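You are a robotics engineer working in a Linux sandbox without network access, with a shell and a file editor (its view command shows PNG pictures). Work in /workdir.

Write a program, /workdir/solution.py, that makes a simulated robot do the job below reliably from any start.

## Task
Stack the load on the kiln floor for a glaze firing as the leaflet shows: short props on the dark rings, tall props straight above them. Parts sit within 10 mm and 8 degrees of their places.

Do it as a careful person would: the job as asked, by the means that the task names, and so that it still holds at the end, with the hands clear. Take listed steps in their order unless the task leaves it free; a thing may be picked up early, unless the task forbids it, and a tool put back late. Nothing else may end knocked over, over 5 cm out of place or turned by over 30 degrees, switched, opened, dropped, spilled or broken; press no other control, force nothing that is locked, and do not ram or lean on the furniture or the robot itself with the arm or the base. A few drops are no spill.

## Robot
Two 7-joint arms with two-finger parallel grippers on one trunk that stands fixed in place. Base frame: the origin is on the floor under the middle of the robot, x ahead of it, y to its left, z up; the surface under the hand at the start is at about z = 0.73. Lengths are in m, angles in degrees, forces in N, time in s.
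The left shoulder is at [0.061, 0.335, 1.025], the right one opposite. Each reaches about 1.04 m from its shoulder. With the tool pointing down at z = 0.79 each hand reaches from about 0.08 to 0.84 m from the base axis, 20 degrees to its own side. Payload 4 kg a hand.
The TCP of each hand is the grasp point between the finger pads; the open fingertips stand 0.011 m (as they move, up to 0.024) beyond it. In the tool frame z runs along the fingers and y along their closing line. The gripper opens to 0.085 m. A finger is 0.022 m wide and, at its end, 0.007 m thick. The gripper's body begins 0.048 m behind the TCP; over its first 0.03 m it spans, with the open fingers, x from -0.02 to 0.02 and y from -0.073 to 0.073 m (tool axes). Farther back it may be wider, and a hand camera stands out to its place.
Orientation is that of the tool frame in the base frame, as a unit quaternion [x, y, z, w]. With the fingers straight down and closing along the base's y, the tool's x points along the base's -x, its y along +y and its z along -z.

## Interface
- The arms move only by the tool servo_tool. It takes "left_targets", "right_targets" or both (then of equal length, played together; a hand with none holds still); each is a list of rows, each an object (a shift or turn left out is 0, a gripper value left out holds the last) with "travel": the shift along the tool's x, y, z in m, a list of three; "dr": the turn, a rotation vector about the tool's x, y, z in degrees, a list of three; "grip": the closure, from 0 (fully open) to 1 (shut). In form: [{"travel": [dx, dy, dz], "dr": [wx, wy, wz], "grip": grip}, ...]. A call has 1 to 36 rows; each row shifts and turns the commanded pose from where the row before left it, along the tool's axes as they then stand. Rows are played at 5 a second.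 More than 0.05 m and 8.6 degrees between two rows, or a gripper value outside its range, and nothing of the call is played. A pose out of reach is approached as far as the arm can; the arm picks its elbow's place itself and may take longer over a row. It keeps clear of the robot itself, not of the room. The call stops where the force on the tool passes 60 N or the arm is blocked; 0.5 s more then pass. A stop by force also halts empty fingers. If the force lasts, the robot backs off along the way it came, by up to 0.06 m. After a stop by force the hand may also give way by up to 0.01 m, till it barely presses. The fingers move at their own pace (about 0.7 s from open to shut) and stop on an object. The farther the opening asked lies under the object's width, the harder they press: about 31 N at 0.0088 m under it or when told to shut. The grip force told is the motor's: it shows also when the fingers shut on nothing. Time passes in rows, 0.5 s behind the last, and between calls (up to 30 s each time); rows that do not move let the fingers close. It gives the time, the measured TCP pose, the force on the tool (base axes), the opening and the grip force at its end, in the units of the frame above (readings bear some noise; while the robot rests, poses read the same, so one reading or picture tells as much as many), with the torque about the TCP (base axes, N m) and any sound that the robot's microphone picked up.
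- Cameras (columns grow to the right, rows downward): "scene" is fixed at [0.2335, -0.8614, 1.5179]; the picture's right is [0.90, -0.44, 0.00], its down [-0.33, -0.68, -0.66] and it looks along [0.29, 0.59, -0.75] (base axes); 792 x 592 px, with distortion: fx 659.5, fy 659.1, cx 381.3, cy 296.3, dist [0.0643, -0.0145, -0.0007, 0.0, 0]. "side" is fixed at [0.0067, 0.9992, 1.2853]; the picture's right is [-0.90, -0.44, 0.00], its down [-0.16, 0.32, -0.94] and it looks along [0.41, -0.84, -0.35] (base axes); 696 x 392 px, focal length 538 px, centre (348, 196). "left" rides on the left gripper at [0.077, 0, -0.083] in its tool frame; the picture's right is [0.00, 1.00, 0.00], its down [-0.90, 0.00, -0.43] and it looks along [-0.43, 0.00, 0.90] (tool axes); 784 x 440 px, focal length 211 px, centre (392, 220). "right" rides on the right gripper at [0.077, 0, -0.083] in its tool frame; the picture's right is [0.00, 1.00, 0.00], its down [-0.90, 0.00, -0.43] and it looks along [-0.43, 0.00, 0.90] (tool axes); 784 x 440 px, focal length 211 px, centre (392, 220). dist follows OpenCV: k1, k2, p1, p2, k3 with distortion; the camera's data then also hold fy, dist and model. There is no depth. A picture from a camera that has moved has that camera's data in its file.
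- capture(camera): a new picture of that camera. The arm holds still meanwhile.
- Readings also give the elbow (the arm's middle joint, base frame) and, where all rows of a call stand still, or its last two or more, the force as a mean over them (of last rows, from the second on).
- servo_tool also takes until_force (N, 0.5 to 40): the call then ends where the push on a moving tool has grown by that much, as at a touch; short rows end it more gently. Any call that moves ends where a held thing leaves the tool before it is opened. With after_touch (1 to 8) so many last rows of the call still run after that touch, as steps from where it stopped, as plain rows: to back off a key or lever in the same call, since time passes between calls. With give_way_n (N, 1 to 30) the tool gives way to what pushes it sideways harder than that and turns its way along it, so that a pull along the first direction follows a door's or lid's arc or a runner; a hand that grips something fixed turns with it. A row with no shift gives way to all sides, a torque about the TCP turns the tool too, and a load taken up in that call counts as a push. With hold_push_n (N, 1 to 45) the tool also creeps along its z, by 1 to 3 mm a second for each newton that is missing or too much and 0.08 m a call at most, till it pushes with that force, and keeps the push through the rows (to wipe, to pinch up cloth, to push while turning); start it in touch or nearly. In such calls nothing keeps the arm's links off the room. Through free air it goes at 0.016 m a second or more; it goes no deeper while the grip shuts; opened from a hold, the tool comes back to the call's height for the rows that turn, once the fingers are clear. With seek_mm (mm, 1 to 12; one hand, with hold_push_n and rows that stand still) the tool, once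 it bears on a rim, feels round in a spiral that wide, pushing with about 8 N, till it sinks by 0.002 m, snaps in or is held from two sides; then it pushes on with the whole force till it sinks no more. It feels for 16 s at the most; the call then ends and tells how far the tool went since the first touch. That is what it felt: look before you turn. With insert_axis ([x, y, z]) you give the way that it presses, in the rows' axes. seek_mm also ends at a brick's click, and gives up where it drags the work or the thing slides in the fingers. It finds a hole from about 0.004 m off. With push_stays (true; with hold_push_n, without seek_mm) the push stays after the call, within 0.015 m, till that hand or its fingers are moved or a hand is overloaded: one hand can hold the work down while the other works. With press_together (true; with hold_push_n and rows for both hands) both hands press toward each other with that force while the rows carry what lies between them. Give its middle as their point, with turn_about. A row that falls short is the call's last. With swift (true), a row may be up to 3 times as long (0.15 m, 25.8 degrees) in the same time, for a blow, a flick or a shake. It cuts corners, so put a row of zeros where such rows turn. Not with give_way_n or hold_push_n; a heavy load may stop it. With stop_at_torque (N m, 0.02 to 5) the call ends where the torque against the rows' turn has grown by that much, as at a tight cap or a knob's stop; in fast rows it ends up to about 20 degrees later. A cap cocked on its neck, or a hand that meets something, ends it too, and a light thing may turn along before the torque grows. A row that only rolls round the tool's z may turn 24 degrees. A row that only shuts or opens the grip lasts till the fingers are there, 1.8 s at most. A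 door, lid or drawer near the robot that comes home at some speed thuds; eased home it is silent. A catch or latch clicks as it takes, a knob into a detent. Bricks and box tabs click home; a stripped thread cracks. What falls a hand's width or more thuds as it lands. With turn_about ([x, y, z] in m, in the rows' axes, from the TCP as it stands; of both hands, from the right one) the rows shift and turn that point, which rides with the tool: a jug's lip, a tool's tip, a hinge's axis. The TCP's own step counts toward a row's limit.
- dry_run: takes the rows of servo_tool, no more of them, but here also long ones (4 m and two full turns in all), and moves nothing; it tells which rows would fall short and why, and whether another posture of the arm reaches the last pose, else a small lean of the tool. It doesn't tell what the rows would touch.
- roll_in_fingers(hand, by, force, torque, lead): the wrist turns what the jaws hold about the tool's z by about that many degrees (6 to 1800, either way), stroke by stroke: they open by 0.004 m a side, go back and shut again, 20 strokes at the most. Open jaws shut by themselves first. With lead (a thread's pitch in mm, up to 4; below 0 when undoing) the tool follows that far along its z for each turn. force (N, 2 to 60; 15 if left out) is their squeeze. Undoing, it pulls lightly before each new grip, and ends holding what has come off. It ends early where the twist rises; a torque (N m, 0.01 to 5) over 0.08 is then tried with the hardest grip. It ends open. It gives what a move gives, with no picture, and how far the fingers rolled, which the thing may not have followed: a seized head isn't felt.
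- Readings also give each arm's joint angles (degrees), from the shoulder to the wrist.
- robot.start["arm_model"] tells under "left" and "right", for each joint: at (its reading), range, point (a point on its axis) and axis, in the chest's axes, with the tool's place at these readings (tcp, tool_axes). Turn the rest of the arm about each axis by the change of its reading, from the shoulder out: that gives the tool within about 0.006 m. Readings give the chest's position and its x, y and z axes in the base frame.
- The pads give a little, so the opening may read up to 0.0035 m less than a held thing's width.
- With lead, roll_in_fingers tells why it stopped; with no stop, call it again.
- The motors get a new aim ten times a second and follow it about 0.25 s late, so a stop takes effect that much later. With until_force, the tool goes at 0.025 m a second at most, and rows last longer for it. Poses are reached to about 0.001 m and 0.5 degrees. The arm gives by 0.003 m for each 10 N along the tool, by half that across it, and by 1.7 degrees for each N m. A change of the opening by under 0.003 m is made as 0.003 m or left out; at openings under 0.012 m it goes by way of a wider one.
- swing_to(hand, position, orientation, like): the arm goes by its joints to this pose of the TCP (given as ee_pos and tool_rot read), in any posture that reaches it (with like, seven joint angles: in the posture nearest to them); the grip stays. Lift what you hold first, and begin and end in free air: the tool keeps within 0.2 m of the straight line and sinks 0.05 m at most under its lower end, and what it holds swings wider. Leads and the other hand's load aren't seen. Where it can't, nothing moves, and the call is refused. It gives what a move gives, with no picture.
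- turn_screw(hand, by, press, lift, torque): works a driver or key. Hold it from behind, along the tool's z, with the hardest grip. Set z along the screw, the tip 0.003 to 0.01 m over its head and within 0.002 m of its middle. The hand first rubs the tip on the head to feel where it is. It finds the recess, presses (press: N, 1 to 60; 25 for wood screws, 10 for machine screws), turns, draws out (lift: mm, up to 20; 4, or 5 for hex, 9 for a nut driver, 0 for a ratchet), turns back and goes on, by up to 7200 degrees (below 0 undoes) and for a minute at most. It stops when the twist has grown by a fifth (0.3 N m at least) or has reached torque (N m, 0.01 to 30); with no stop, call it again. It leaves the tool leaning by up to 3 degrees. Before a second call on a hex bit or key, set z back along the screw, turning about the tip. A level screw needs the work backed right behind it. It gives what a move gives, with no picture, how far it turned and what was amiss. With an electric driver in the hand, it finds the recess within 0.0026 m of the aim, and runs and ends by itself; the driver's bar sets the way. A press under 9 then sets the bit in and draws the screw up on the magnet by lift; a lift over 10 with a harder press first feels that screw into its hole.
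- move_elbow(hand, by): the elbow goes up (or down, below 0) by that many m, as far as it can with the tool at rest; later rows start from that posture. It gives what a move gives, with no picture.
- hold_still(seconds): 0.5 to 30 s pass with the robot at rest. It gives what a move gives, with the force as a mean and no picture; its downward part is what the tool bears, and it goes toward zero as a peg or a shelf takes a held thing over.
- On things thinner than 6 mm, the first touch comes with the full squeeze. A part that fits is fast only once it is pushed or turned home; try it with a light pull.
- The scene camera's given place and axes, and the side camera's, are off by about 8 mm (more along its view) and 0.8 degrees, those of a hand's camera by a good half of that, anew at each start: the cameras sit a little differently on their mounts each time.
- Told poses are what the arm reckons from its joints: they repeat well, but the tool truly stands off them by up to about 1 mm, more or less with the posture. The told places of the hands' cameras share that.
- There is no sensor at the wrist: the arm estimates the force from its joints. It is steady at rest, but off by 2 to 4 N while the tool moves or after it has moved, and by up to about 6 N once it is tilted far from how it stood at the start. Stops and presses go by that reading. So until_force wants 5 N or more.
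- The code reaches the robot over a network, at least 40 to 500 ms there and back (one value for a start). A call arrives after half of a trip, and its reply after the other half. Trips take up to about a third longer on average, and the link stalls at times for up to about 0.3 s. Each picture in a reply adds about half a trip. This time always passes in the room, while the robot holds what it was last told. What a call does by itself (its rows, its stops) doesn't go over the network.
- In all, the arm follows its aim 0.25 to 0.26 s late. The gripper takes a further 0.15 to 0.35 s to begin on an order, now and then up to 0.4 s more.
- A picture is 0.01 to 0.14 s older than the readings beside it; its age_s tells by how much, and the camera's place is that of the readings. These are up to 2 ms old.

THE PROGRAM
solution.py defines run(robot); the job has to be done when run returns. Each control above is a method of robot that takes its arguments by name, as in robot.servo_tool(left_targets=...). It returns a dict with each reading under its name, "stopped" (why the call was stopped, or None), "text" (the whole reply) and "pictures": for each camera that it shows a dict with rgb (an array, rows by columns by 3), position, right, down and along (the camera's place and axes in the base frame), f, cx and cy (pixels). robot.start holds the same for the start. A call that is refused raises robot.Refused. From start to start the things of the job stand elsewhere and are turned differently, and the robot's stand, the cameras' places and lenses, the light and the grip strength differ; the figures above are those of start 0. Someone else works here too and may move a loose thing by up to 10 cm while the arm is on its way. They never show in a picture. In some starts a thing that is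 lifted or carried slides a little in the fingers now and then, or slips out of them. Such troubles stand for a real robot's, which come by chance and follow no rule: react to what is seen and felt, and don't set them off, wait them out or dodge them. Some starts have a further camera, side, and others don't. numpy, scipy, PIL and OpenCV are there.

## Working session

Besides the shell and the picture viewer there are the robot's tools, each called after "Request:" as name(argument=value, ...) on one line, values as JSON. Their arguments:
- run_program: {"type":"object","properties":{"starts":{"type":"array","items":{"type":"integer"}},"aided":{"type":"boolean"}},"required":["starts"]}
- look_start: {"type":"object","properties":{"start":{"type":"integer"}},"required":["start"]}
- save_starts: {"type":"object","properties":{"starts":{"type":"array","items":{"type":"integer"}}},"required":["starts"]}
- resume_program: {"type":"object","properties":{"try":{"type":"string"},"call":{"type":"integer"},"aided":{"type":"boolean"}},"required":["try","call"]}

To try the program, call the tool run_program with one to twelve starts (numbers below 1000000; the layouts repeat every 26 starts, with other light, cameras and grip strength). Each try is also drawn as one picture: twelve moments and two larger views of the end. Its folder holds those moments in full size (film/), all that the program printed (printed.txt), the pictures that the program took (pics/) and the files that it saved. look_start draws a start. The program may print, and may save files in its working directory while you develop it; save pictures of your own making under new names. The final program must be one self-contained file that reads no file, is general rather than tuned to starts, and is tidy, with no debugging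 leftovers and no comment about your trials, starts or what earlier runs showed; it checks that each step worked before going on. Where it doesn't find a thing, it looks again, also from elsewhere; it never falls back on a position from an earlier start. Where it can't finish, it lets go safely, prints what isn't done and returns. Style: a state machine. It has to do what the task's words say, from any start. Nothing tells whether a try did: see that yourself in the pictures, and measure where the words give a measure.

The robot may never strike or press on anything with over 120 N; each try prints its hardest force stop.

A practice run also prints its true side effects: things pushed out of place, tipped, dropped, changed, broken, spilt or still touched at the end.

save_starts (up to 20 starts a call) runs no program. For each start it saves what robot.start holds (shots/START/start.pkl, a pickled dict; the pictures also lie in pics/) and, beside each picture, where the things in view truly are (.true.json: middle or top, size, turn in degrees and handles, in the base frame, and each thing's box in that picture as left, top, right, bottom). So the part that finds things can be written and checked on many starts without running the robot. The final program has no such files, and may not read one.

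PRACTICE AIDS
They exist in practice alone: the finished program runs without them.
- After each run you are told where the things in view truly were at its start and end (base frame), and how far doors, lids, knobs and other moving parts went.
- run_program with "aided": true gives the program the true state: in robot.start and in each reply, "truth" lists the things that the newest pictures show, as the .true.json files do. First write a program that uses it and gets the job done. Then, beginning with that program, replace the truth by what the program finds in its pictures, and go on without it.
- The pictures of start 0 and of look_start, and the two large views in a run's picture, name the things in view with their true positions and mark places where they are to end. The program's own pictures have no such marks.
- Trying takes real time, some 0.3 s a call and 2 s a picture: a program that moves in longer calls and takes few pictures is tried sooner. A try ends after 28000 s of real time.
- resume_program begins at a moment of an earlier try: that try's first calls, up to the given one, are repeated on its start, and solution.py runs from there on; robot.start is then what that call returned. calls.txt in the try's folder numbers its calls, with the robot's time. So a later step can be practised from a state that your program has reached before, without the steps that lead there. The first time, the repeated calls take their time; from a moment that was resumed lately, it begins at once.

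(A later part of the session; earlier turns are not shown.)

```bash
cd /workdir; cat src/60_job.py | head -420
```

```text
# ---------------------------------------------------------------------------------------------
# The job
# ---------------------------------------------------------------------------------------------

@dataclass(eq=False)
class Slot:
    """A part's place in the load: the leaflet's step, the spot on the kiln floor as seen from its
    handle, the height of its foot, and the part that it is to be centred on, if any."""
    step: int
    shape: Shape
    spot: tuple
    height: float
    on: Shape = None


LOAD = ([Slot(2, SHORT_PROP, spot, 45) for spot in PROP_SPOTS]
        + [Slot(3, CONE_PACK, FRONT_SPOT, 45), Slot(3, DISH, LEFT_SPOT, 45), Slot(3, DISH, RIGHT_SPOT, 45)]
        + [Slot(4, BATT, (0, 0), 87)]
        + [Slot(5, TALL_PROP, spot, 96) for spot in PROP_SPOTS]
        + [Slot(6, EGG_CUP, FRONT_SPOT, 96), Slot(6, TUMBLER, LEFT_SPOT, 96), Slot(6, TUMBLER, RIGHT_SPOT, 96)]
        + [Slot(7, BATT, (0, 0), 158)]
        + [Slot(8, CUP, FRONT_SPOT, 167), Slot(8, DISC, RIGHT_SPOT, 167), Slot(8, JAR, LEFT_SPOT, 167)]
        + [Slot(9, VASE, RIGHT_SPOT, 177, DISC), Slot(9, LID, LEFT_SPOT, 202, JAR)])

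TOUCH = 8.0
PLAIN_COST = 14.0
DETOUR_COST = 8.0


class State(Enum):
    MAKE_ROOM = auto()
    FIND_KILN = auto()
    SURVEY = auto()
    INSPECT = auto()
    CHOOSE = auto()
    APPROACH = auto()
    GRASP = auto()
    LIFT = auto()
    CARRY = auto()
    SET_DOWN = auto()
    CHECK = auto()
    RECOVER = auto()
    FINISH = auto()
    DONE = auto()


class Stuck(Exception):
    """The job can't go on."""


class Job:
    """The state machine. Each state is the method of its name, which returns the next state."""

    def __init__(self, robot):
        self.robot = robot
        self.arms = [Arm(robot, "left"), Arm(robot, "right")]
        self.arm = self.scene = self.planner = self.move = self.slot = None
        self.holding = False
        self.views, self.confirmed = [], set()
        self.doubts, self.searched, self.lost = [], [], []
        self.tries, self.load_checked = Counter(), False

    def run(self):
        state = State.MAKE_ROOM
        while state is not State.DONE:
            try:
                state = getattr(self, state.name.lower())()
            except Stuck as why:
                print("Can't go on: %s" % why)
                state = State.FINISH
            except (Halted, ValueError, self.robot.Refused) as why:
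                print("Halted in %s: %s" % (state.name, why))
                state = State.RECOVER if state is not State.FINISH else State.DONE
        undone = [slot for slot in LOAD if not (self.scene and self.part_in(slot, 0.008))]
        print("Not done: " + ", ".join("step %d %s" % (slot.step, slot.shape.name) for slot in undone)
              if undone else "The load is stacked.")

    def count(self, what, most):
        """Counts a try at something and returns how many went before."""
        self.tries[what, self.slot] += 1
        if self.tries[what, self.slot] > most:
            raise Stuck("too many tries at " + what)
        return self.tries[what, self.slot] - 1

    # The load

    def goal(self, slot):
        goal = self.scene.floor.pose @ Pose(np.array([*slot.spot, slot.height]) * MM)
        for thing in self.scene.parts:
            if thing.shape is slot.on and length((thing.pose.p - goal.p) * FLAT) < 0.01:
                goal = goal.shifted((thing.pose.p - goal.p) * FLAT)
        return goal

    def part_in(self, slot, tolerance):
        """The part that sits in a slot, or None. A tolerance of 1 mm also stands for 0.8 degrees."""
        goal, degrees = self.goal(slot), 0.8 * tolerance / MM
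        for thing in self.scene.parts:
            turned = wrap(heading(thing.pose.R[:, 0]) - heading(goal.R[:, 0]), slot.shape.period) if slot.shape.period else 0
            if thing.shape is slot.shape and length(thing.pose.p - goal.p) < tolerance and max(thing.tilt, abs(turned)) < degrees:
                return thing
        return None

    def seated(self, slot):
        """The part in a slot, unless it is still worth setting right."""
        fussy = slot is self.slot and self.tries["moves", slot] < 3
        return self.part_in(slot, 0.004 if fussy else 0.007)

    def on_kiln(self, thing):
        floor, hull = self.scene.floor, thing.pose.outer(thing.shape.hull)
        return thing.top > floor.top and floor.distance(hull * FLAT + floor.middle * UP).min() < -0.002

    def covered(self, thing):
        """Whether a part is out of sight under a batt that lies level on its props."""
        batts = [self.part_in(slot, 0.02) for slot in LOAD if slot.shape is BATT]
        return self.on_kiln(thing) and any(batt and batt.tilt < 2 and batt.middle[2] > thing.top for batt in batts)

    def uppermost(self, thing):
        """The part that has to go first to free this one, which may be itself."""
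        higher = [other for other in self.scene.over(thing) if other.middle[2] > thing.middle[2] + 0.003]
        return self.uppermost(max(higher, key=lambda other: other.top)) if higher else thing

    def missing(self):
        return list((Counter(slot.shape for slot in LOAD) - Counter(thing.shape for thing in self.scene.parts)).elements())

    # Moving and looking

    def park(self, arm, ahead=0.37):
        rest = Pose([ahead, 0.53 * arm.side, 1.1], tool_axes(150 * arm.side))
        if self.planner:
            arm.follow(self.planner.route(arm, arm.aim, rest, hand(FULL_GAP)), FULL_GAP)
        else:
            arm.rise(max(rest.p[2] - arm.aim.p[2], 0.0))
            arm.go(rest, FULL_GAP)
        if arm.cramped():
            arm.swing(rest)

    def use(self, arm):
        """Makes this the working arm, with the other one out of its way."""
        if self.arm and (self.arm is not arm or arm.cramped()):
            self.park(self.arm)
        self.arm = arm
        if self.planner:
            self.planner.working = arm

    def travel(self, goal):
        """Moves the empty hand."""
        if self.planner:
            self.arm.follow(self.planner.route(self.arm, self.arm.aim, goal, hand(FULL_GAP)), FULL_GAP)
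        else:
            self.arm.go(goal, FULL_GAP)

    def look(self):
        return View(self.arm, self.robot.capture(camera=self.arm.name)["pictures"][self.arm.name])

    def tour(self, poses):
        """Views from those of these poses that the arm gets to."""
        views = []
        for pose in poses:
            try:
                self.travel(pose)
            except Halted:
                if self.arm.reading["stopped"]:
                    raise
            views.append(self.look())
        return views

    def look_round(self, point):
        """Views of a point from three sides."""
        def viewpoints(arm):
            found = [self.planner.viewpoint(arm, point, bearing, 0.11) for bearing in (100, 180, 260)]
            return sum(min(cost, 30) for cost, _ in found), arm, [pose for cost, pose in found if cost < 30]
        _, arm, poses = min(map(viewpoints, self.arms), key=lambda choice: choice[0])
        self.use(arm)
        return self.tour(sorted(poses, key=lambda pose: pose.twist_to(arm.aim)))

    def recheck(self, view, focus, without=()):
        """Fits the parts near the one in focus to a new view. Those that aren't there give doubts."""
        for thing in sorted(self.scene.parts, key=lambda other: other is not focus):
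            apart = length((thing.middle - focus.middle) * FLAT)
            if thing in without or apart > 0.15 or self.covered(thing) or view.slant(thing.middle) > 50:
                continue
            sighting = fit(thing, [view], self.scene.things(thing), SLIDING)
            if thing is focus and (sighting.quality > SEEN or sighting.edges > 0.5):
                thing.pose = sighting.thing.pose
            elif thing is focus or (sighting.shown > 0.6 and thing not in self.confirmed
                                    and (sighting.quality < 0.3 or length(sighting.thing.middle - thing.middle) > 0.006)):
                self.doubts.append(thing.middle)

    def review(self, thing, views):
        """Fits a part to several close views, also if it has been nudged. Forgets it if they don't bear it out."""
        others = self.scene.things(thing)
        sighting = max((fit(thing, views, others, loose) for loose in (FREE, SLIDING)), key=lambda other: other.edges)
        if sighting.shown < 1.2:
            return
        if sighting.quality < 0.6:
            turns = spin(np.arange(-12.0, 13, 3) if thing.shape.period or thing.tilt > 10 else [0.0]) @ thing.pose.R
            nudged = best_fit(thing.shape, grid(thing.pose.p, (0.024, 0.024), 0.002), turns, views, others)
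            if nudged.quality > sighting.quality + 0.1 and nudged.shown > 1.2 and self.scene.possible(nudged.thing, thing):
                sighting = nudged
        if sighting.quality < (0.35 if self.on_kiln(thing) else CLEARLY_SEEN):
            self.scene.parts.remove(thing)
            return
        thing.pose = sighting.thing.pose
        self.scene.settle(thing, views)
        self.confirm(thing, views)

    def search(self, point, views, least):
        """Searches close views round a point for the parts that are missing."""
        if self.missing():
            for sighting in self.scene.find(self.missing(), views, grid(point, (0.15, 0.15), 0.003), least):
                self.confirm(sighting.thing, views)

    def confirm(self, thing, views):
        """Notes a part as seen from close by. Where it would look much the same the other way round,
        takes the way that explains more edges."""
        self.confirmed.add(thing)
        if thing.shape.period == 360 and not any(thing is self.seated(slot) for slot in LOAD):
            other, loose = thing.pose.spun(180.0), SLIDING
        elif thing.tilt > 45 and not (thing.shape.reversible or thing.shape.period):
            other, loose = thing.reversed(), FREE
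        else:
            return
        best = max((fit(Thing(thing.shape, pose), views, self.scene.things(thing), loose) for pose in (thing.pose, other)),
                   key=lambda sighting: (sighting.quality - 0.5) * sighting.points)
        thing.pose = best.thing.pose
        self.scene.settle(thing, views)

    def grips(self):
        """Whether the fingers stand as far apart as the part is wide."""
        return -0.005 < self.arm.gap - self.move.width < 0.004

    # The states

    def make_room(self):
        for arm in self.arms:
            self.park(arm)
        self.arm = None
        return State.FIND_KILN

    def find_kiln(self):
        """Finds the kiln floor from above, then calibrates both cameras on its edges and rings."""
        attempt = self.count("finding the kiln floor", 6)
        self.use(self.arms[attempt % 2])
        aside = (0.03, 0.15, -0.05)[attempt // 2] * self.arm.side
        view, = self.tour([Pose([0.46, aside, 1.06], tool_axes(180 * self.arm.side, (0, -22, 0)))])
        places = grid(np.array([0.5, 0, 0.739]), (0.2, 0.3), 0.007)
        pale = cv2.blur(colour_match(view.hsv, FLOOR.colour), (61, 61))
        places = places[sample(pale, view.project(places + UP * FLOOR.height)[0]) > 0.8 - 0.15 * attempt]
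        if not len(places):
            return State.FIND_KILN
        sighting = best_fit(FLOOR, places, spin(np.arange(0.0, 360, 5)), [view], [], motions((15, 15, 15), (0, 0, 10)))
        if sighting.edges < 0.65:
            return State.FIND_KILN
        self.views, floors = [view], {}
        for arm in sorted(self.arms, key=lambda other: other is not self.arm):
            self.use(arm)
            self.views += self.tour(calibration_poses(arm, sighting.thing.pose.p + UP * FLOOR.height))
            floors[arm] = Thing(FLOOR, sighting.thing.pose)
            if calibrate(floors[arm], [view for view in self.views if view.arm is arm]) > 0.3:
                arm.mount = np.zeros(6)
                return State.FIND_KILN
        both = Pose.join([floor.pose for floor in floors.values()])
        self.scene = Scene(Thing(FLOOR, Pose(both.p.mean(0), spin(heading(both.R[..., 0].sum(0))))))
        for arm, floor in floors.items():
            arm.align([view for view in self.views if view.arm is arm], self.scene.floor.pose.p - floor.pose.p)
        for view in self.views:
            view.mount()
        return State.SURVEY

    def survey(self):
        """Looks over the whole table for the parts that are missing, from new places each time."""
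        attempt = self.count("finding " + ", ".join(sorted({shape.name for shape in self.missing()})), 3)
        scene, views, self.views = self.scene, self.views, []
        shift, yaw = ((0, 0, 0), (-0.04, 0.07, 0), (0.03, -0.06, 0.03))[attempt], (180, 130, 220)[attempt]
        for arm in sorted(self.arms, key=lambda other: other is not self.arm):
            self.use(arm)
            stops = [(0.11, 0.12), (0.11, 0.28), (0.11, 0.44), (-0.06, 0.44), (-0.06, 0.28), (-0.06, 0.12)]
            eyes = scene.floor.pose.p + (np.c_[stops, np.full(6, 0.26)] + shift) * [1, arm.side, 1]
            axes = tool_axes(yaw * arm.side)
            poses = [Pose(eye - axes @ CAMERA_IN_TOOL, axes) for eye in eyes]
            for index, pose in enumerate(poses):
                while scene.room(poses[index], hand(FULL_GAP), scene.things()) < TRAVEL_ROOM:
                    poses[index] = poses[index].raised(0.02)
            views += self.tour(poses)
        if not scene.board and not scene.find_fixtures(views):
            return State.SURVEY
        self.planner = self.planner or Planner(scene, self.arms)
        places = grid(scene.board.pose.p + [0.04, 0, 0], (0.26, 0.62), 0.003)
        for sighting in scene.find(self.missing(), views, places, SEEN):
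            thing = sighting.thing
            if sighting.quality < 0.6 or thing.tilt > 1 or thing.shape.period == 360:
                self.doubts.append(thing.middle)
        self.lost, self.searched, self.tries["hunches", self.slot] = self.missing() if attempt else [], [], 0
        return State.INSPECT

    def inspect(self):
        """Takes a close look where there is a doubt, and searches round about for what is missing."""
        if not self.doubts:
            wanted = Counter(self.missing()) - Counter(self.lost)
            hunch = self.scene.hunch(wanted, self.searched) if self.tries["hunches", self.slot] < 3 else None
            if hunch is None:
                return State.SURVEY if wanted else State.CHOOSE
            self.tries["hunches", self.slot] += 1
            self.doubts.append(hunch)
        self.count("seeing where the parts are", 30)
        point = min(self.doubts, key=lambda doubt: length(doubt - self.arm.aim.p))
        self.doubts = [doubt for doubt in self.doubts if length(doubt - point) > 0.075]
        views = self.look_round(point)
        self.searched.append(point)
        self.search(point, views, CLEARLY_SEEN)
        for thing in sorted(self.scene.parts, key=lambda other: other.middle[2]):
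            if length((thing.middle - point) * FLAT) < 0.11 and not self.covered(thing):
                self.review(thing, views)
        self.search(point, views, SEEN)
        return State.INSPECT

    def choose(self):
        """Finds the first slot of the load that isn't filled and plans a move toward filling it."""
        slot = next((slot for slot in LOAD if not self.seated(slot)), None)
        if (not slot or slot.shape is BATT) and not self.load_checked:
            self.load_checked = True
            self.doubts.append(self.scene.floor.pose.p + UP * ((slot or LOAD[-1]).height * MM - 0.02))
            return State.INSPECT
        if not slot:
            return State.FINISH
        if slot is not self.slot:
            self.slot, self.confirmed, self.planner.failures = slot, set(), []
        self.count("plans for the " + slot.shape.name, 25)
        move = self.plan(slot)
        if not move:
            return State.SURVEY
        self.move = move
        self.use(move.arm)
        pick, place = move.tool(move.pick.part), move.tool(move.place.part)
        over = pick.raised(0.08)
        there = Pose.join([self.planner.route(self.arm, self.arm.aim, over, hand(FULL_GAP)), pick])
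        onward = self.planner.route(self.arm, pick, place, self.load_spheres(), [move.thing])
        for path, end in ((there, pick), (Pose.join([there, onward]), place)):
            if not self.arm.reaches(path):
                self.planner.failures.append((self.arm, end))
                return State.CHOOSE
        return State.APPROACH

    def plan(self, slot):
        """The move of a part into a slot; or one that first clears the way, or stands the part up
        elsewhere. Strays on the kiln are moved before all else. None if the part is yet to be found."""
        scene, planner, goal = self.scene, self.planner, self.goal(slot)
        staying = [self.seated(other) for other in LOAD if other.height <= slot.height]
        loose = [thing for thing in scene.parts if thing not in staying]
        strays = list(filter(self.on_kiln, loose))
        parts = sorted((thing for thing in strays or loose if thing.shape is slot.shape),
                       key=lambda thing: (thing.tilt > 45, length(thing.middle - goal.p)))
        in_the_way = strays if slot.shape is BATT else scene.over(Thing(slot.shape, goal))
        options, picks = [], functools.cache(planner.picks)
        for thing in parts:
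            fallen = thing.shape is BATT and strays and (thing.tilt > 2 or thing is not self.part_in(slot, 0.02))
            if set(in_the_way) <= {thing} and self.uppermost(thing) is thing and not fallen:
                move = planner.best_move(picks(thing), [goal])
                if move and move.cost < PLAIN_COST:
                    return move
                options.append((move, 0))
        hiding = [thing for thing in loose if thing.shape is BATT and thing.tilt > 2]
        for thing in dict.fromkeys(map(self.uppermost, in_the_way or strays or parts or hiding)):
            move = planner.aside(thing, picks(thing))
            options.append((move, DETOUR_COST))
            for other in scene.parts if not move or move.cost > PLAIN_COST or not strays else ():
                if (other is not thing and other.shape is not BATT and self.uppermost(other) is other
                        and length(other.middle - thing.middle) < 0.075):
                    options.append((planner.aside(other, picks(other)), (2 + (other in staying)) * DETOUR_COST))
        if not options:
            return None
        options = [(move.cost + extra * (1 + self.tries["moves", slot]), move) for move, extra in options if move]
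        if not options:
            raise Stuck("no way to get the %s into its place" % slot.shape.name)
        return min(options, key=lambda option: option[0])[1]

    def load_spheres(self):
        return loaded_hand(self.move.width, self.move.thing.shape, self.move.held)

    def approach(self):
        """Comes down over the part in two stages, looking each time whether all is still where it was."""
        arm, move, thing = self.arm, self.move, self.move.thing
        within, planned = thing.pose.inverse() @ move.pick.part, thing.middle
        pick = move.tool(move.pick.part)
        way = way_out(thing.shape, move.pick.part, pick)
        tips = pick.outer(hand_parts(move.pick.opening)[0][:, :3])[:, 2].min()
        close, high = np.clip(thing.top + 0.012 - tips, 0.02, 0.06), self.scene.board.top + 0.09 - tips
        for stage, height in enumerate([high, close] if high > close + 0.025 else [max(high, close)]):
            over = move.tool(move.pick.part).shifted(way * close + UP * (height - close))
            if stage == 0:
                arm.follow(self.planner.route(arm, arm.aim, over, hand(move.pick.opening), [thing]), move.pick.opening)
            else:
                arm.go(over)
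            self.recheck(self.look(), thing)
            if self.doubts:
                if thing in self.confirmed:
                    self.planner.failures.append((arm, pick))
                return State.INSPECT
            move.pick.part = thing.pose @ within
            if length(thing.middle - planned) > 0.006:
                return State.CHOOSE
        return State.GRASP

    def grasp(self):
        """Goes down round the part, looks that it is between the fingers, and closes them."""
        arm, move, thing = self.arm, self.move, self.move.thing
        self.count("moves", 12)
        pick = move.tool(move.pick.part)
        way = way_out(thing.shape, move.pick.part, pick)
        arm.follow(Pose.join([pick.shifted(way * dot(arm.aim.p - pick.p, way)), pick]), until_force=TOUCH)
        sighting = fit(thing, [self.look()], self.scene.things(thing), SLIDING)
        if (sighting.quality < 0.3 and sighting.edges < 0.45) or length(sighting.thing.middle - thing.middle) > 0.006:
            raise Halted("the %s isn't between the fingers" % thing.shape.name)
        arm.grip(0)
        if not self.grips():
            raise Halted("the fingers didn't close on the %s" % thing.shape.name)
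        off = (sighting.thing.middle - Thing(thing.shape, arm.pose @ move.held).middle) @ arm.pose.R
        move.held = move.held.shifted(off * [1, 0, 1])
```

```bash
cd /workdir; sed -n 420,560p src/60_job.py; cat src/40_arm.py
```

```text
        move.held = move.held.shifted(off * [1, 0, 1])
        self.holding, self.load_checked, self.searched, self.scene.hunches = True, False, [], []
        if thing.shape is BATT and self.missing():
            self.doubts.append(thing.middle)
        return State.LIFT

    def lift(self):
        """Lifts the part a little and looks that it stays put in the fingers. If it doesn't, it is
        set back, to be taken afresh."""
        arm, move, held = self.arm, self.move, self.move.held
        arm.rise(0.015)
        self.measure_hold()
        if length(move.held.p - held.p) > 0.003 and self.tries["sliding", self.slot] < 2:
            self.count("sliding", 2)
            move.place = Stance(0.0, move.pick.part.raised(SET_DOWN_GAP), move.pick.opening)
            return State.SET_DOWN
        return State.CARRY

    def carry(self):
        arm, move = self.arm, self.move
        path = self.planner.route(arm, arm.aim, move.tool(move.place.part).raised(0.02), self.load_spheres(), [move.thing])
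        arm.follow(path)
        return State.SET_DOWN

    def measure_hold(self):
        """Looks whether the part has slid down or turned in the fingers. Returns the view."""
        if not self.grips():
            raise Halted("the %s has slipped out" % self.move.thing.shape.name)
        arm, move, view = self.arm, self.move, self.look()
        expected = Thing(move.thing.shape, arm.pose @ move.held)
        level = spin(heading(arm.pose.R[:, 1]) - 90)
        sighting = fit(expected, [view], [], motions((0, 0.5, 4), (0, 0, 0), level), (8, 5, 3, 2, 1.5))
        changed = length(sighting.thing.middle - expected.middle) > 0.0012
        if sighting.quality < 0.5:
            turns = turn(np.outer([0, -12, 12, -25, 25, -40, 40], level[:, 1])) @ expected.pose.R
            slips = np.array([level @ [x, 0, z] for x in np.arange(-0.012, 0.013, 0.002) for z in np.arange(-0.024, 0.005, 0.002)])
            poses = Pose(expected.middle - turns @ expected.shape.middle, turns)
            i, j = np.unravel_index(np.argmax(evidence(expected.shape, poses, slips, [view])), (len(turns), len(slips)))
            turned = max((fit(start, [view], [], motions((3, 0.5, 3), (0, 8, 0), level))
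                          for start in (sighting.thing, Thing(expected.shape, poses[i].shifted(slips[j])))),
                         key=lambda other: other.quality)
            if turned.quality > max(sighting.quality + 0.15, 0.45):
                sighting, changed = turned, True
        if changed and sighting.quality > 0.35:
            move.held = arm.pose.inverse() @ sighting.thing.pose
        move.thing.pose = arm.pose @ move.held
        return view

    def set_down(self):
        """Lowers the part till it all but stands, without pressing on the load, and lets go."""
        arm, move, thing = self.arm, self.move, self.move.thing
        view = self.measure_hold()
        for under in self.scene.parts:
            if under.shape is self.slot.on and length(move.place.part.p - self.goal(self.slot).p) < 0.005:
                sighting = fit(under, [view], self.scene.things(under), SLIDING, (3, 2, 1.5))
                if sighting.quality > 0.5 and sighting.shown > 0.3:
                    move.place.part = move.place.part.shifted(sighting.thing.pose.p - under.pose.p)
                    under.pose = sighting.thing.pose
        place = move.tool(move.place.part)
        if place.twist_to(arm.aim) > 6:
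            self.count("setting down the " + thing.shape.name, 5)
            stance = self.planner.placing(move, move.place.part.raised(-SET_DOWN_GAP))
            if stance.cost > 2 * PLAIN_COST:
                raise Halted("the %s has turned in the fingers" % thing.shape.name)
            move.place = stance
            return State.CARRY
        try:
            arm.follow(Pose.join([place.raised(arm.aim.p[2] - place.p[2]), place]), until_force=TOUCH)
        except Halted:
            if not self.grips() or length(arm.pose.p - place.p) > 0.004:
                raise
        arm.grip(move.place.opening)
        self.holding = False
        thing.pose = move.place.part.raised(-SET_DOWN_GAP)
        if thing.shape.reversible and thing.tilt > 120:
            thing.pose = thing.reversed()
        return State.CHECK

    def check(self):
        """Draws the hand up and looks where the part has come to stand."""
        self.arm.rise(0.07)
        self.confirmed.clear()
        self.recheck(self.look(), self.move.thing)
        return State.INSPECT

    def recover(self):
        """After a halt: finds another way for a part that is still held, or draws back and looks."""
        self.count("getting past a halt", 10)
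        arm, move, scene = self.arm, self.move, self.scene
        if not self.planner:
            return State.MAKE_ROOM
        self.doubts.append(arm.pose.p * FLAT + UP * (scene.ground(arm.pose.p[None], [move.thing] if move else [])[0] + 0.02))
        if self.holding and self.grips():
            self.planner.failures.append((arm, move.tool(move.place.part)))
            arm.rise(0.02)
            self.measure_hold()
            other = self.planner.aside(move.thing, [move])
            move.place = other.place if other else Stance(0.0, move.pick.part.raised(SET_DOWN_GAP), move.pick.opening)
            return State.CARRY
        if self.holding:
            self.holding = False
            scene.parts.remove(move.thing)
        else:
            self.planner.failures.append((arm, arm.pose))
        if move and arm.gap < move.pick.opening - 0.003:
            arm.grip(move.pick.opening)
        arm.rise(0.08)
        return State.INSPECT

    def finish(self):
        """Sets down whatever is still held and takes the hands clear."""
        arm, move = self.arm, self.move
        if self.holding:
            with contextlib.suppress(Halted):
                back = move.tool(move.pick.part).raised(0.015)
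                arm.follow(self.planner.route(arm, arm.aim, back, self.load_spheres(), [move.thing]))
            with contextlib.suppress(Halted):
                arm.go(arm.aim.raised(-self.scene.fall(move.thing.shape, arm.aim @ move.held, [move.thing])), until_force=TOUCH)
            arm.grip(move.pick.opening)
            move.thing.pose = arm.pose @ move.held
            arm.rise(0.08)
        for arm in sorted(self.arms, key=lambda other: other is not self.arm):
            self.park(arm, 0.2)
        return State.DONE


def run(robot):
    Job(robot).run()


# ---------------------------------------------------------------------------------------------
# The arms
# ---------------------------------------------------------------------------------------------

class Halted(Exception):
    """A move ended before its goal."""


class Arm:
    """One arm: its readings, a model of its reach with the elbow up, and its moves. The mount is the
    error of its camera's told place. The bias makes the tool's readings agree with that place, and
    the offset makes both agree with the other arm at the kiln."""

    def __init__(self, robot, name):
        self.robot, self.name, self.reading = robot, name, robot.start
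        model = robot.start["arm_model"][name]
        joints = np.array(model["point"] + [model["tcp"]]) + robot.start["chest position"]
        self.shoulder = joints[1]
        self.upper, self.fore, self.hand = length(joints[[3, 5, 7]] - joints[[1, 3, 5]])
        self.side = -np.sign(model["axis"][0][2])
        self.mount, self.bias, self.offset = np.zeros(6), np.zeros(3), np.zeros(3)
        self.aim = self.pose

    @property
    def pose(self):
        return Pose(self.reading[self.name + "_ee_pos"] + self.bias + self.offset,
                    Rotation.from_quat(self.reading[self.name + "_tool_rot"]).as_matrix())

    @property
    def gap(self):
        return self.reading[self.name + "_finger_gap"]

    @property
    def joints(self):
        return np.array(self.reading[self.name + "_joint angles"])

    def align(self, views, offset):
        """Finds the bias from views with the tool turned in several ways, and adds to the offset."""
        slopes = np.vstack([np.c_[np.eye(3), view.tool.R] for view in views])
        apart = np.concatenate([view.told.p + self.offset - view.tool.p for view in views])
        bias = np.linalg.lstsq(slopes, apart, rcond=1e-3)[0][:3]
        self.bias, self.offset, self.aim = self.bias + bias, self.offset + offset, self.aim.shifted(bias + offset)

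    def posture(self, pose):
        """Joint angles, wrist and elbow for these tool poses, with the elbow at its highest."""
        wrist = pose.p - self.hand * pose.axis
        span = wrist - self.shoulder
        far, a, b = length(span), self.upper, self.fore
        outward = unit(span * FLAT)
        lift = angle(span, UP) - np.degrees(np.arccos(np.clip((a * a + far * far - b * b) / (2 * a * far), -1, 1)))
        bend = np.degrees(np.arccos(np.clip((far * far - a * a - b * b) / (2 * a * b), -1, 1)))
        rise = np.radians(lift)[..., None]
        elbow = self.shoulder + a * (np.sin(rise) * outward + np.cos(rise) * UP)
        fore = unit(wrist - elbow)
        hinge = unit(np.cross(fore, pose.axis))
        joints = [-self.side * heading(span), lift, 0 * lift, bend,
                  self.side * angle_about(np.cross(UP, outward), hinge, fore), angle(fore, pose.axis),
                  self.side * angle_about(hinge, -pose.R[..., 1], pose.axis)]
        return np.stack(joints, -1), wrist, elbow

    def ease(self, pose):
        """Degrees left before a joint's end, a stretched arm or a straight wrist."""
        q = self.posture(pose)[0]
        return np.min([130 - np.abs(q[..., 0]), q[..., 3] - 14, 144 - q[..., 3], 120 - np.abs(q[..., 4]),
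                       q[..., 5] - 10, 114 - q[..., 5], 168 - np.abs(q[..., 6])], 0)

    def drawn_in(self, poses):
        """These poses, brought nearer where the arm would have to stretch too far."""
        span = poses.p - self.hand * poses.axis - self.shoulder
        most = np.sqrt(np.maximum((0.992 * (self.upper + self.fore)) ** 2 - span[..., 2] ** 2, 0))
        return poses.shifted(unit(span * FLAT) * np.minimum(most - length(span * FLAT), 0)[..., None])

    def sweep(self, start, goal):
        """Poses along a straight line, turning the way round that keeps the last joint in range."""
        ends = Pose.join([start, goal])
        lean = tipping(-UP, ends.axis)
        yaw = heading((turn(-lean) @ ends.R @ HAND_DOWN)[..., 0])
        q = self.posture(ends)[0]
        if length(start.p - self.aim.p) < 0.002 and start.twist_to(self.aim) < 1:
            q[0] = self.joints
        by_joints = -self.side * np.diff(q[:, 0] + q[:, 6])[0]
        swing = by_joints + wrap(yaw[1] - yaw[0] - by_joints)
        steps = int(max(length(goal.p - start.p) / 0.025, (abs(swing) + length(lean[1] - lean[0])) / 7.5)) + 1
        t = np.linspace(0, 1, steps + 1)
        return Pose(start.p + np.outer(t, goal.p - start.p),
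                    tool_axes(yaw[0] + swing * t, lean[0] + np.outer(t, lean[1] - lean[0])))

    def rows(self, path):
        """The path as rows for the robot, each from the one before."""
        path = Pose.join([self.aim, path])
        steps = path[:-1].inverse() @ path[1:]
        return [{"travel": p.tolist(), "dr": w.tolist()} for p, w in zip(steps.p, turn_vector(steps.R))]

    def reaches(self, path):
        """Asks the robot whether the arm can follow this path from where it is."""
        keep = np.union1d(np.linspace(0, len(path) - 1, 26).round().astype(int), np.argsort(self.ease(path))[:10])
        try:
            reply = self.robot.dry_run(**{self.name + "_targets": self.rows(path[keep])})
        except self.robot.Refused:
            return False
        return "fall short" not in reply["text"]

    def follow(self, path, gap=None, **options):
        """Plays a path and lets the arm come to rest. Raises Halted if it doesn't get to the end."""
        rows = []
        for row in self.rows(path):
            parts = int(max(length(np.array(row["travel"])) / 0.035, length(np.array(row["dr"])) / 8.2)) + 1
            rows += [{key: [x / parts for x in value] for key, value in row.items()} for _ in range(parts)]
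        if gap is not None:
            rows[0]["grip"] = float(np.clip(1 - gap / FULL_GAP, 0, 1))
        rows += [{}, {}]
        for first in range(0, len(rows), 36):
            self.reading = self.robot.servo_tool(**{self.name + "_targets": rows[first:first + 36]}, **options)
            if self.reading["stopped"] or "out of reach" in self.reading["text"]:
                break
        goal, now = Pose.join([path])[-1], self.pose
        if self.reading["stopped"] or length(now.p - goal.p) > 0.006 or now.twist_to(goal) > 3:
            self.aim = now
            raise Halted(self.reading["stopped"] or "the %s arm fell short" % self.name)
        self.aim = Pose((goal.p + now.p) / 2, goal.R @ turn(turn_vector(goal.R.T @ now.R) / 2))

    def go(self, goal, gap=None, **options):
        self.follow(self.sweep(self.aim, goal)[1:], gap, **options)

    def rise(self, height, way=UP):
        """Draws the hand up, as far as the arm gets."""
        try:
            self.follow(self.drawn_in(self.aim.shifted(np.outer(stairs(0, height), way))))
        except Halted:
            if self.reading["stopped"]:
                raise

    def grip(self, gap):
        """Moves the fingers to this opening; 0 squeezes."""
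        closure = float(np.clip(1 - gap / FULL_GAP, 0, 1))
        self.reading = self.robot.servo_tool(**{self.name + "_targets": [{"grip": closure}, {}]})

    def cramped(self):
        """Whether the posture has drifted far from elbow-up."""
        return abs(self.joints[2]) > 50 or self.joints[5] < 5 or abs(self.joints[4]) > 120

    def swing(self, goal):
        """Goes by the joints to this pose with the elbow up. Wants free air all round."""
        try:
            self.reading = self.robot.swing_to(
                hand=self.name, position=goal.p.tolist(), like=self.posture(goal)[0].tolist(),
                orientation=Rotation.from_matrix(goal.R).as_quat().tolist())
        except self.robot.Refused as why:
            raise Halted(str(why))
        self.aim = self.pose
```

```bash
cd /workdir; cat src/50_planner.py; cat dev/lg.sh dev/sum.sh dev/top.py dev/seq.py; ls runs
```

```text
# ---------------------------------------------------------------------------------------------
# Planning
# ---------------------------------------------------------------------------------------------

SET_DOWN_GAP = 0.0015
TRAVEL_ROOM = 0.022
PITCHES = (0, 15, 28, 38, 45, 52, 60, 75, 90, 120, 135)


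def hand(gap):
    return np.vstack(hand_parts(gap))


def loaded_hand(width, shape, held):
    """The spheres of a hand with a part in it."""
    points = held.outer(np.vstack([shape.hull, shape.edges[::2, 0]]))
    return np.vstack([hand(width), np.c_[points, np.full(len(points), 0.003)]])


def level_spin(pose):
    """The spin of a part about its own axis that makes its y level."""
    return heading(pose.R[2]) if angle(pose.axis, UP) > 3 else 0.0


def holds(shape, tilt, pitches):
    """Ways to pinch a tilted or upright part: the pinched point with the tool's axes, in the part's
    frame, the depth of the fingertips beyond it, and the width. A pitch is the angle between the
    fingers and the part's axis. A lying part may also be taken by its two ends."""
    pinch = shape.pinch
    point = UP * pinch.height * MM if tilt < 115 else shape.middle
    for pitch in sorted({sign * pitch for pitch in pitches for sign in (1, -1)}):
        if abs(abs(pitch) - tilt) <= (30 if tilt < 10 else 62):
            for direction, width in zip(pinch.directions or (0,), pinch.widths):
                yield Pose(point, spin(direction - 90.0) @ turn([0, pitch, 0]) @ HAND_DOWN), pinch.depth * MM, width * MM
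    if abs(tilt - 90) < 15 and 90 in pitches and not shape.period:
        for sign in (1, -1):
            yield Pose(shape.middle, np.array([[0, 0, 1], [sign, 0, 0], [0, sign, 0]])), 0.007, shape.height


def way_out(shape, part, tool):
    """The direction, as near to upward as may be, in which open fingers slide off a part."""
    closing = tool.R[..., 1]
    return part.axis if shape is BATT else unit(UP - closing * closing[..., 2:])


def calibration_poses(arm, point):
    """Tool poses that look at a point from four sides, each leant as little as the arm's reach allows."""
    outward = unit((point - arm.shoulder) * FLAT)
    for bearing, lean, distance in ((50, 0, 0.21), (130, 28, 0.26), (230, -28, 0.26), (290, 0, 0.29)):
        leans = outward * lean * arm.side + np.outer([0, 8, -8, 16, -16, 24, 32], np.cross(outward, UP))
        axes = tool_axes(heading(outward) + bearing * arm.side, leans)
        tools = Pose(point - axes @ (distance * np.array([-0.12, 0, 0.993]) + CAMERA_IN_TOOL), axes)
        yield tools[np.argmax(np.minimum(arm.ease(tools), 8))]


@dataclass
class Stance:
    """The hand round a part, with the part's pose and the opening that the fingers have there."""
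    cost: float
    part: Pose = None
    opening: float = 0.0


@dataclass
class Move:
    """A way to take a part from one stance to another; held is its pose in the tool's frame."""
    arm: Arm
    thing: Thing
    held: Pose
    width: float
    pick: Stance
    place: Stance = None

    @property
    def cost(self):
        return self.pick.cost + self.place.cost

    def tool(self, part):
        return part @ self.held.inverse()


class Planner:
    """Chooses grasps, viewpoints and routes that the arms reach and that keep clear of things."""

    def __init__(self, scene, arms):
        self.scene, self.arms, self.working, self.failures = scene, arms, None, []

    def strain(self, arm, tools):
        """A cost for poses near the limits of the arm's reach, far on the other side, or like one that
        has failed, and for a change of arm."""
        ease = np.minimum(arm.ease(tools), arm.ease(tools.raised(0.08)))
        cost = np.where(ease > 0, 4 * np.exp(-np.abs(ease) / 10) + 6 * np.exp(-np.abs(ease) / 3), np.inf)
        cost += 8 * np.maximum(-arm.side * tools.p[..., 1] - 0.1, 0) + 0.6 * (arm is not self.working)
        for failed_arm, pose in self.failures:
            if failed_arm is arm:
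                cost += 8 * (length(tools.p - pose.p) < 0.04) * np.exp(-(tools.twist_to(pose) / 35) ** 2)
        return cost

    def stance(self, arm, thing, parts, held, width):
        """The best of these poses of a part, which all fill the same space, for a hand that comes from above."""
        tools = parts @ held.inverse()
        lean, roll = angle(tools.axis, -UP), angle(tools.R[..., 1], UP) - 90
        cost = self.strain(arm, tools) + lean / 30 + (lean / 50) ** 2 + (roll / 10) ** 2
        usable = np.isfinite(cost) & (lean < 66) & (np.abs(roll) < 45)
        best = Stance(np.inf)
        if usable.any():
            parts, tools, cost = parts[usable], tools[usable], cost[usable]
            way = tools.shifted(np.multiply.outer([0, 0.02, 0.045], way_out(thing.shape, parts, tools)))
            shut = hand(width)[hand(width)[:, 2] > fingertip(width) - 0.005]
            for opening in np.minimum(width + np.array([0.024, 0.016, 0.01]), FULL_GAP):
                own = self.scene.room(way[:, :1], hand(opening), [Thing(thing.shape, parts[0])]).min()
                other = self.scene.room(way, np.vstack([hand(opening), shut]), self.scene.things(thing)).min(0)
                risk = 15 * np.exp(-own / 0.003) + 30 * np.exp(-other / 0.0035)
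                total = np.where(np.minimum(own, other) > 0.001, cost + risk, np.inf)
                if total.min() < best.cost:
                    best = Stance(total.min(), parts[np.argmin(total)], opening)
        return best

    def picks(self, thing, pose=None, pitches=PITCHES):
        """Ways to take hold of a part where it is, or in another pose; the best first."""
        shape, found = thing.shape, []
        there = Thing(shape, pose or thing.pose)
        for end, arm in itertools.product([there.pose, there.reversed()][:1 + (shape.reversible and there.tilt > 45)], self.arms):
            parts = end.spun([0.0] if shape.period else AROUND + level_spin(end))
            for tool, depth, width in holds(shape, angle(end.axis, UP), pitches):
                for share in (1.0, 0.6, 0.3):
                    held = tool.shifted(tool.axis * (share * depth - fingertip(width))).inverse()
                    pick = self.stance(arm, thing, parts, held, width)
                    pick.cost += 4 * (1 - share) + 5 * (share * depth < 0.002)
                    if np.isfinite(pick.cost):
                        found.append(Move(arm, thing, held, width, pick))
                    if pick.cost < 4:
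                        break
        return sorted(found, key=lambda move: move.pick.cost)

    def placing(self, move, goal, any_turn=False):
        """The best stance for setting a held part down at a goal."""
        period = move.thing.shape.period
        spins = np.arange(0.0, 360, period) if period and not any_turn else AROUND + level_spin(goal)
        return self.stance(move.arm, move.thing, goal.raised(SET_DOWN_GAP).spun(spins), move.held, move.width)

    def best_move(self, picks, goals, any_turn=False):
        """The best way to one of some goals, or None."""
        best = None
        for pick, goal in itertools.product(picks, goals):
            if best and pick.pick.cost + 1 > best.cost:
                break
            move = Move(pick.arm, pick.thing, pick.held, pick.width, pick.pick, self.placing(pick, goal, any_turn))
            if move.cost < (best.cost if best else np.inf):
                best = move
        return best

    def free_spots(self, thing):
        """A few roomy, level places to set a part down; for a batt, on battens."""
        scene, shape = self.scene, thing.shape
        if shape is BATT:
            rests = [other.pose.raised(BATTENS.height) for other in scene.fixed if other.shape is BATTENS]
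            return [rest for rest in rests if set(scene.over(Thing(BATT, rest.raised(-BATTENS.height)))) <= {thing}]
        places = grid(scene.board.pose.p, (0.14, 0.6), 0.015)
        places[:, 2] = scene.ground(places, [thing])
        rims = places[:, None] + (shape.radius + 0.005) * spin(AROUND[::2])[..., 0]
        level = (np.abs(scene.ground(rims, [thing]) - places[:, 2:]) < 0.001).all(1)
        known = (scene.board.distance(places) < 0.001) | (length(places - thing.middle) < 0.05)
        places = places[level & known & (places[:, 2] < scene.board.top + 0.001)]
        room = np.min([other.distance(places + UP * 0.015) for other in scene.things(thing, scene.table, scene.board)], 0)
        worth = np.minimum(room - shape.radius, 0.06) - 0.08 * length(places - scene.floor.pose.p)
        worth[room < shape.radius + 0.012] = -np.inf
        spots = []
        while len(spots) < 4 and np.isfinite(worth.max(initial=-np.inf)):
            spots.append(Pose(places[np.argmax(worth)]))
            worth[length(places - spots[-1].p) < 0.08] = -np.inf
        return spots

    def aside(self, thing, picks):
        """The best move of a part to a free spot, or None. It is to stand there; failing that, to
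        lie so that it can be stood up next."""
        spots = self.free_spots(thing)
        move = self.best_move(picks, spots, any_turn=thing.shape is not BATT)
        if thing.tilt < 45 or thing.shape is BATT or (move and move.cost < 20):
            return move
        lying = Pose([-thing.shape.height / 2, 0, thing.shape.hull[:, 0].max()], turn([0, 90, 0]))
        goals = [spot.spun(yaw) @ lying for spot in spots for yaw in AROUND[::3]]
        goals.sort(key=lambda goal: min((pick.pick.cost for pick in self.picks(thing, goal, (52,))), default=np.inf))
        other = self.best_move(picks, goals[:5], any_turn=True)
        return other if other and (not move or other.cost + 8 < move.cost) else move

    def route(self, arm, start, goal, spheres, without=()):
        """A path up from a start, over whatever is in the way, and down to a goal."""
        line = arm.sweep(start, goal)
        bow = np.outer(np.sin(np.linspace(0, np.pi, len(line))), [1, 0, 0])
        line = max((line.shifted(bow * out) for out in (0, 0.05, 0.1, 0.15)), key=lambda path: min(arm.ease(path).min(), 12))
        levels = min(start.p[2], goal.p[2]) + np.arange(0, 0.4, 0.012)
        tight = self.scene.room(line.raised(levels[:, None] - line.p[:, 2]), spheres, self.scene.things(*without)) < TRAVEL_ROOM
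        need = np.where(tight, levels[:, None] + 0.012, levels[0]).max(0)
        need = np.pad(need, 1, "edge")
        need = np.max([need[:-2], need[1:-1], need[2:]], 0)
        need[[0, -1]] = np.maximum(need[[0, -1]], [start.p[2], goal.p[2]])
        heights = np.minimum(np.maximum.accumulate(need), np.maximum.accumulate(need[::-1])[::-1])
        over = line.raised(heights - line.p[:, 2])
        up, down = start.raised(stairs(0, heights[0] - start.p[2])), goal.raised(stairs(heights[-1] - goal.p[2], 0))
        return Pose.join([arm.drawn_in(Pose.join([up, over, over[-1], down[:-1]])), goal])

    def viewpoint(self, arm, point, bearing, distance):
        """The cost and the pose of a hand that looks at a point from a bearing, as seen from the shoulder."""
        outward = unit((point - arm.shoulder) * FLAT)
        lean, back = (a.ravel() for a in np.meshgrid([0, -12, 12, -24, 24, -36], distance + np.array([0, 0.04, 0.08, 0.14])))
        axes = tool_axes(heading(outward) + bearing * arm.side, np.outer(lean, np.cross(UP, outward)))
        tools = Pose(point - back[:, None] * axes[..., 2], axes)
        cost = self.strain(arm, tools) + (lean / 25) ** 2 + (back - distance) / 0.04
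        cost[self.scene.room(tools, hand(FULL_GAP), self.scene.things()) < AMPLE_ROOM] = np.inf
        return cost.min(), tools[np.argmin(cost)]
#!/bin/sh
# usage: lg.sh run from_pattern nlines
grep -v "^    pic\|fit measure_hold\|fit <gen\|^  gap\|^CARRY\|^LIFT\|^GRASP\|^CHECK\|^SET_DOWN\|^CHOOSE\|^APPROACH\|  grip \|fit recheck\|fit grasp\|hold expected\|fit review" runs/$1/log.txt | sed -n "/$2/,\$p" | head -${3:-60} | cut -c1-${4:-170}
#!/bin/sh
for d in runs/$1_*; do echo "$d: plans $(grep -c '^  plan' $d/log.txt) grasps $(grep -c '^GRASP' $d/log.txt) surveys $(grep -c '^SURVEY' $d/log.txt) looks $(grep -c 'pic ' $d/log.txt) | $(grep 'TEST DROP\|!!' $d/log.txt | grep -v 'Halted test' | cut -c3-75 | tr '\n' ';')"; done
import sys,glob,json,os,cv2,numpy as np
ims=[]
for d in sorted(glob.glob('runs/%s_*'%sys.argv[1]),key=lambda s:int(s.split('start')[1])):
    fs=sorted(f for f in glob.glob(d+'/pics/*.png') if not os.path.basename(f).startswith('000_'))
    fs.sort(key=lambda f:int(os.path.basename(f).split('_')[0]))
    row=[]
    for f in fs[-3::2]:
        im=cv2.imread(f)[10:330,232:552].copy();cv2.putText(im,d.split('start')[1],(2,16),0,.6,(0,255,255),2);ims.append(im)
while len(ims)%4: ims.append(ims[0]*0)
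cv2.imwrite('view/a.png',np.vstack([np.hstack(ims[i:i+4]) for i in range(0,len(ims),4)]))
import sys,glob,os,cv2,numpy as np
d=sorted(glob.glob('runs/%s*'%sys.argv[1]),key=len)[0];a,b=int(sys.argv[2]),int(sys.argv[3])
fs=sorted((f for f in glob.glob(d+'/pics/*.png') if not os.path.basename(f).startswith('000_')),key=lambda f:int(os.path.basename(f).split('_')[0]))
ims=[]
for i,f in enumerate(fs):
    n=int(os.path.basename(f).split('_')[0])
    if a<=n<=b:
        im=cv2.resize(cv2.imread(f)[60:380,232:552],(213,213),interpolation=cv2.INTER_AREA);cv2.putText(im,'%d/%d'%(i,n),(2,14),0,.5,(0,255,255),1);ims.append(im)
print(len(ims),len(fs),fs[-1])
while len(ims)%7: ims.append(ims[0]*0)
cv2.imwrite('view/a.png',np.vstack([np.hstack(ims[i:i+7]) for i in range(0,len(ims),7)]))
003_start1
004_start0
005_start0
006_start0
007_start0
007_start1
007_start3
008_start1
008_start3
009_start3
010_start3
011_start3
012_start11
012_start13
012_start15
012_start16
012_start2
012_start20
012_start4
012_start6
012_start8
012_start9
013_start0
014_start13
014_start15
014_start3
014_start4
015_start1
015_start10
015_start12
015_start13
015_start15
015_start2
015_start3
015_start4
015_start7
015_start9
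016_start14
016_start17
016_start18
016_start19
016_start21
016_start22
016_start4
016_start5
017_start18
017_start23
017_start24
017_start25
017_start26
017_start32
017_start34
017_start37
017_start42
017_start46
018_start52
018_start53
018_start54
018_start55
018_start56
018_start57
018_start58
018_start59
018_start60
018_start61
019_start104
019_start105
019_start106
019_start107
019_start108
019_start109
019_start110
019_start111
019_start112
019_start113
020_start108
020_start112
021_start55
021_start59
021_start62
021_start63
021_start64
021_start65
021_start66
021_start67
021_start68
021_start69
022_start69
```

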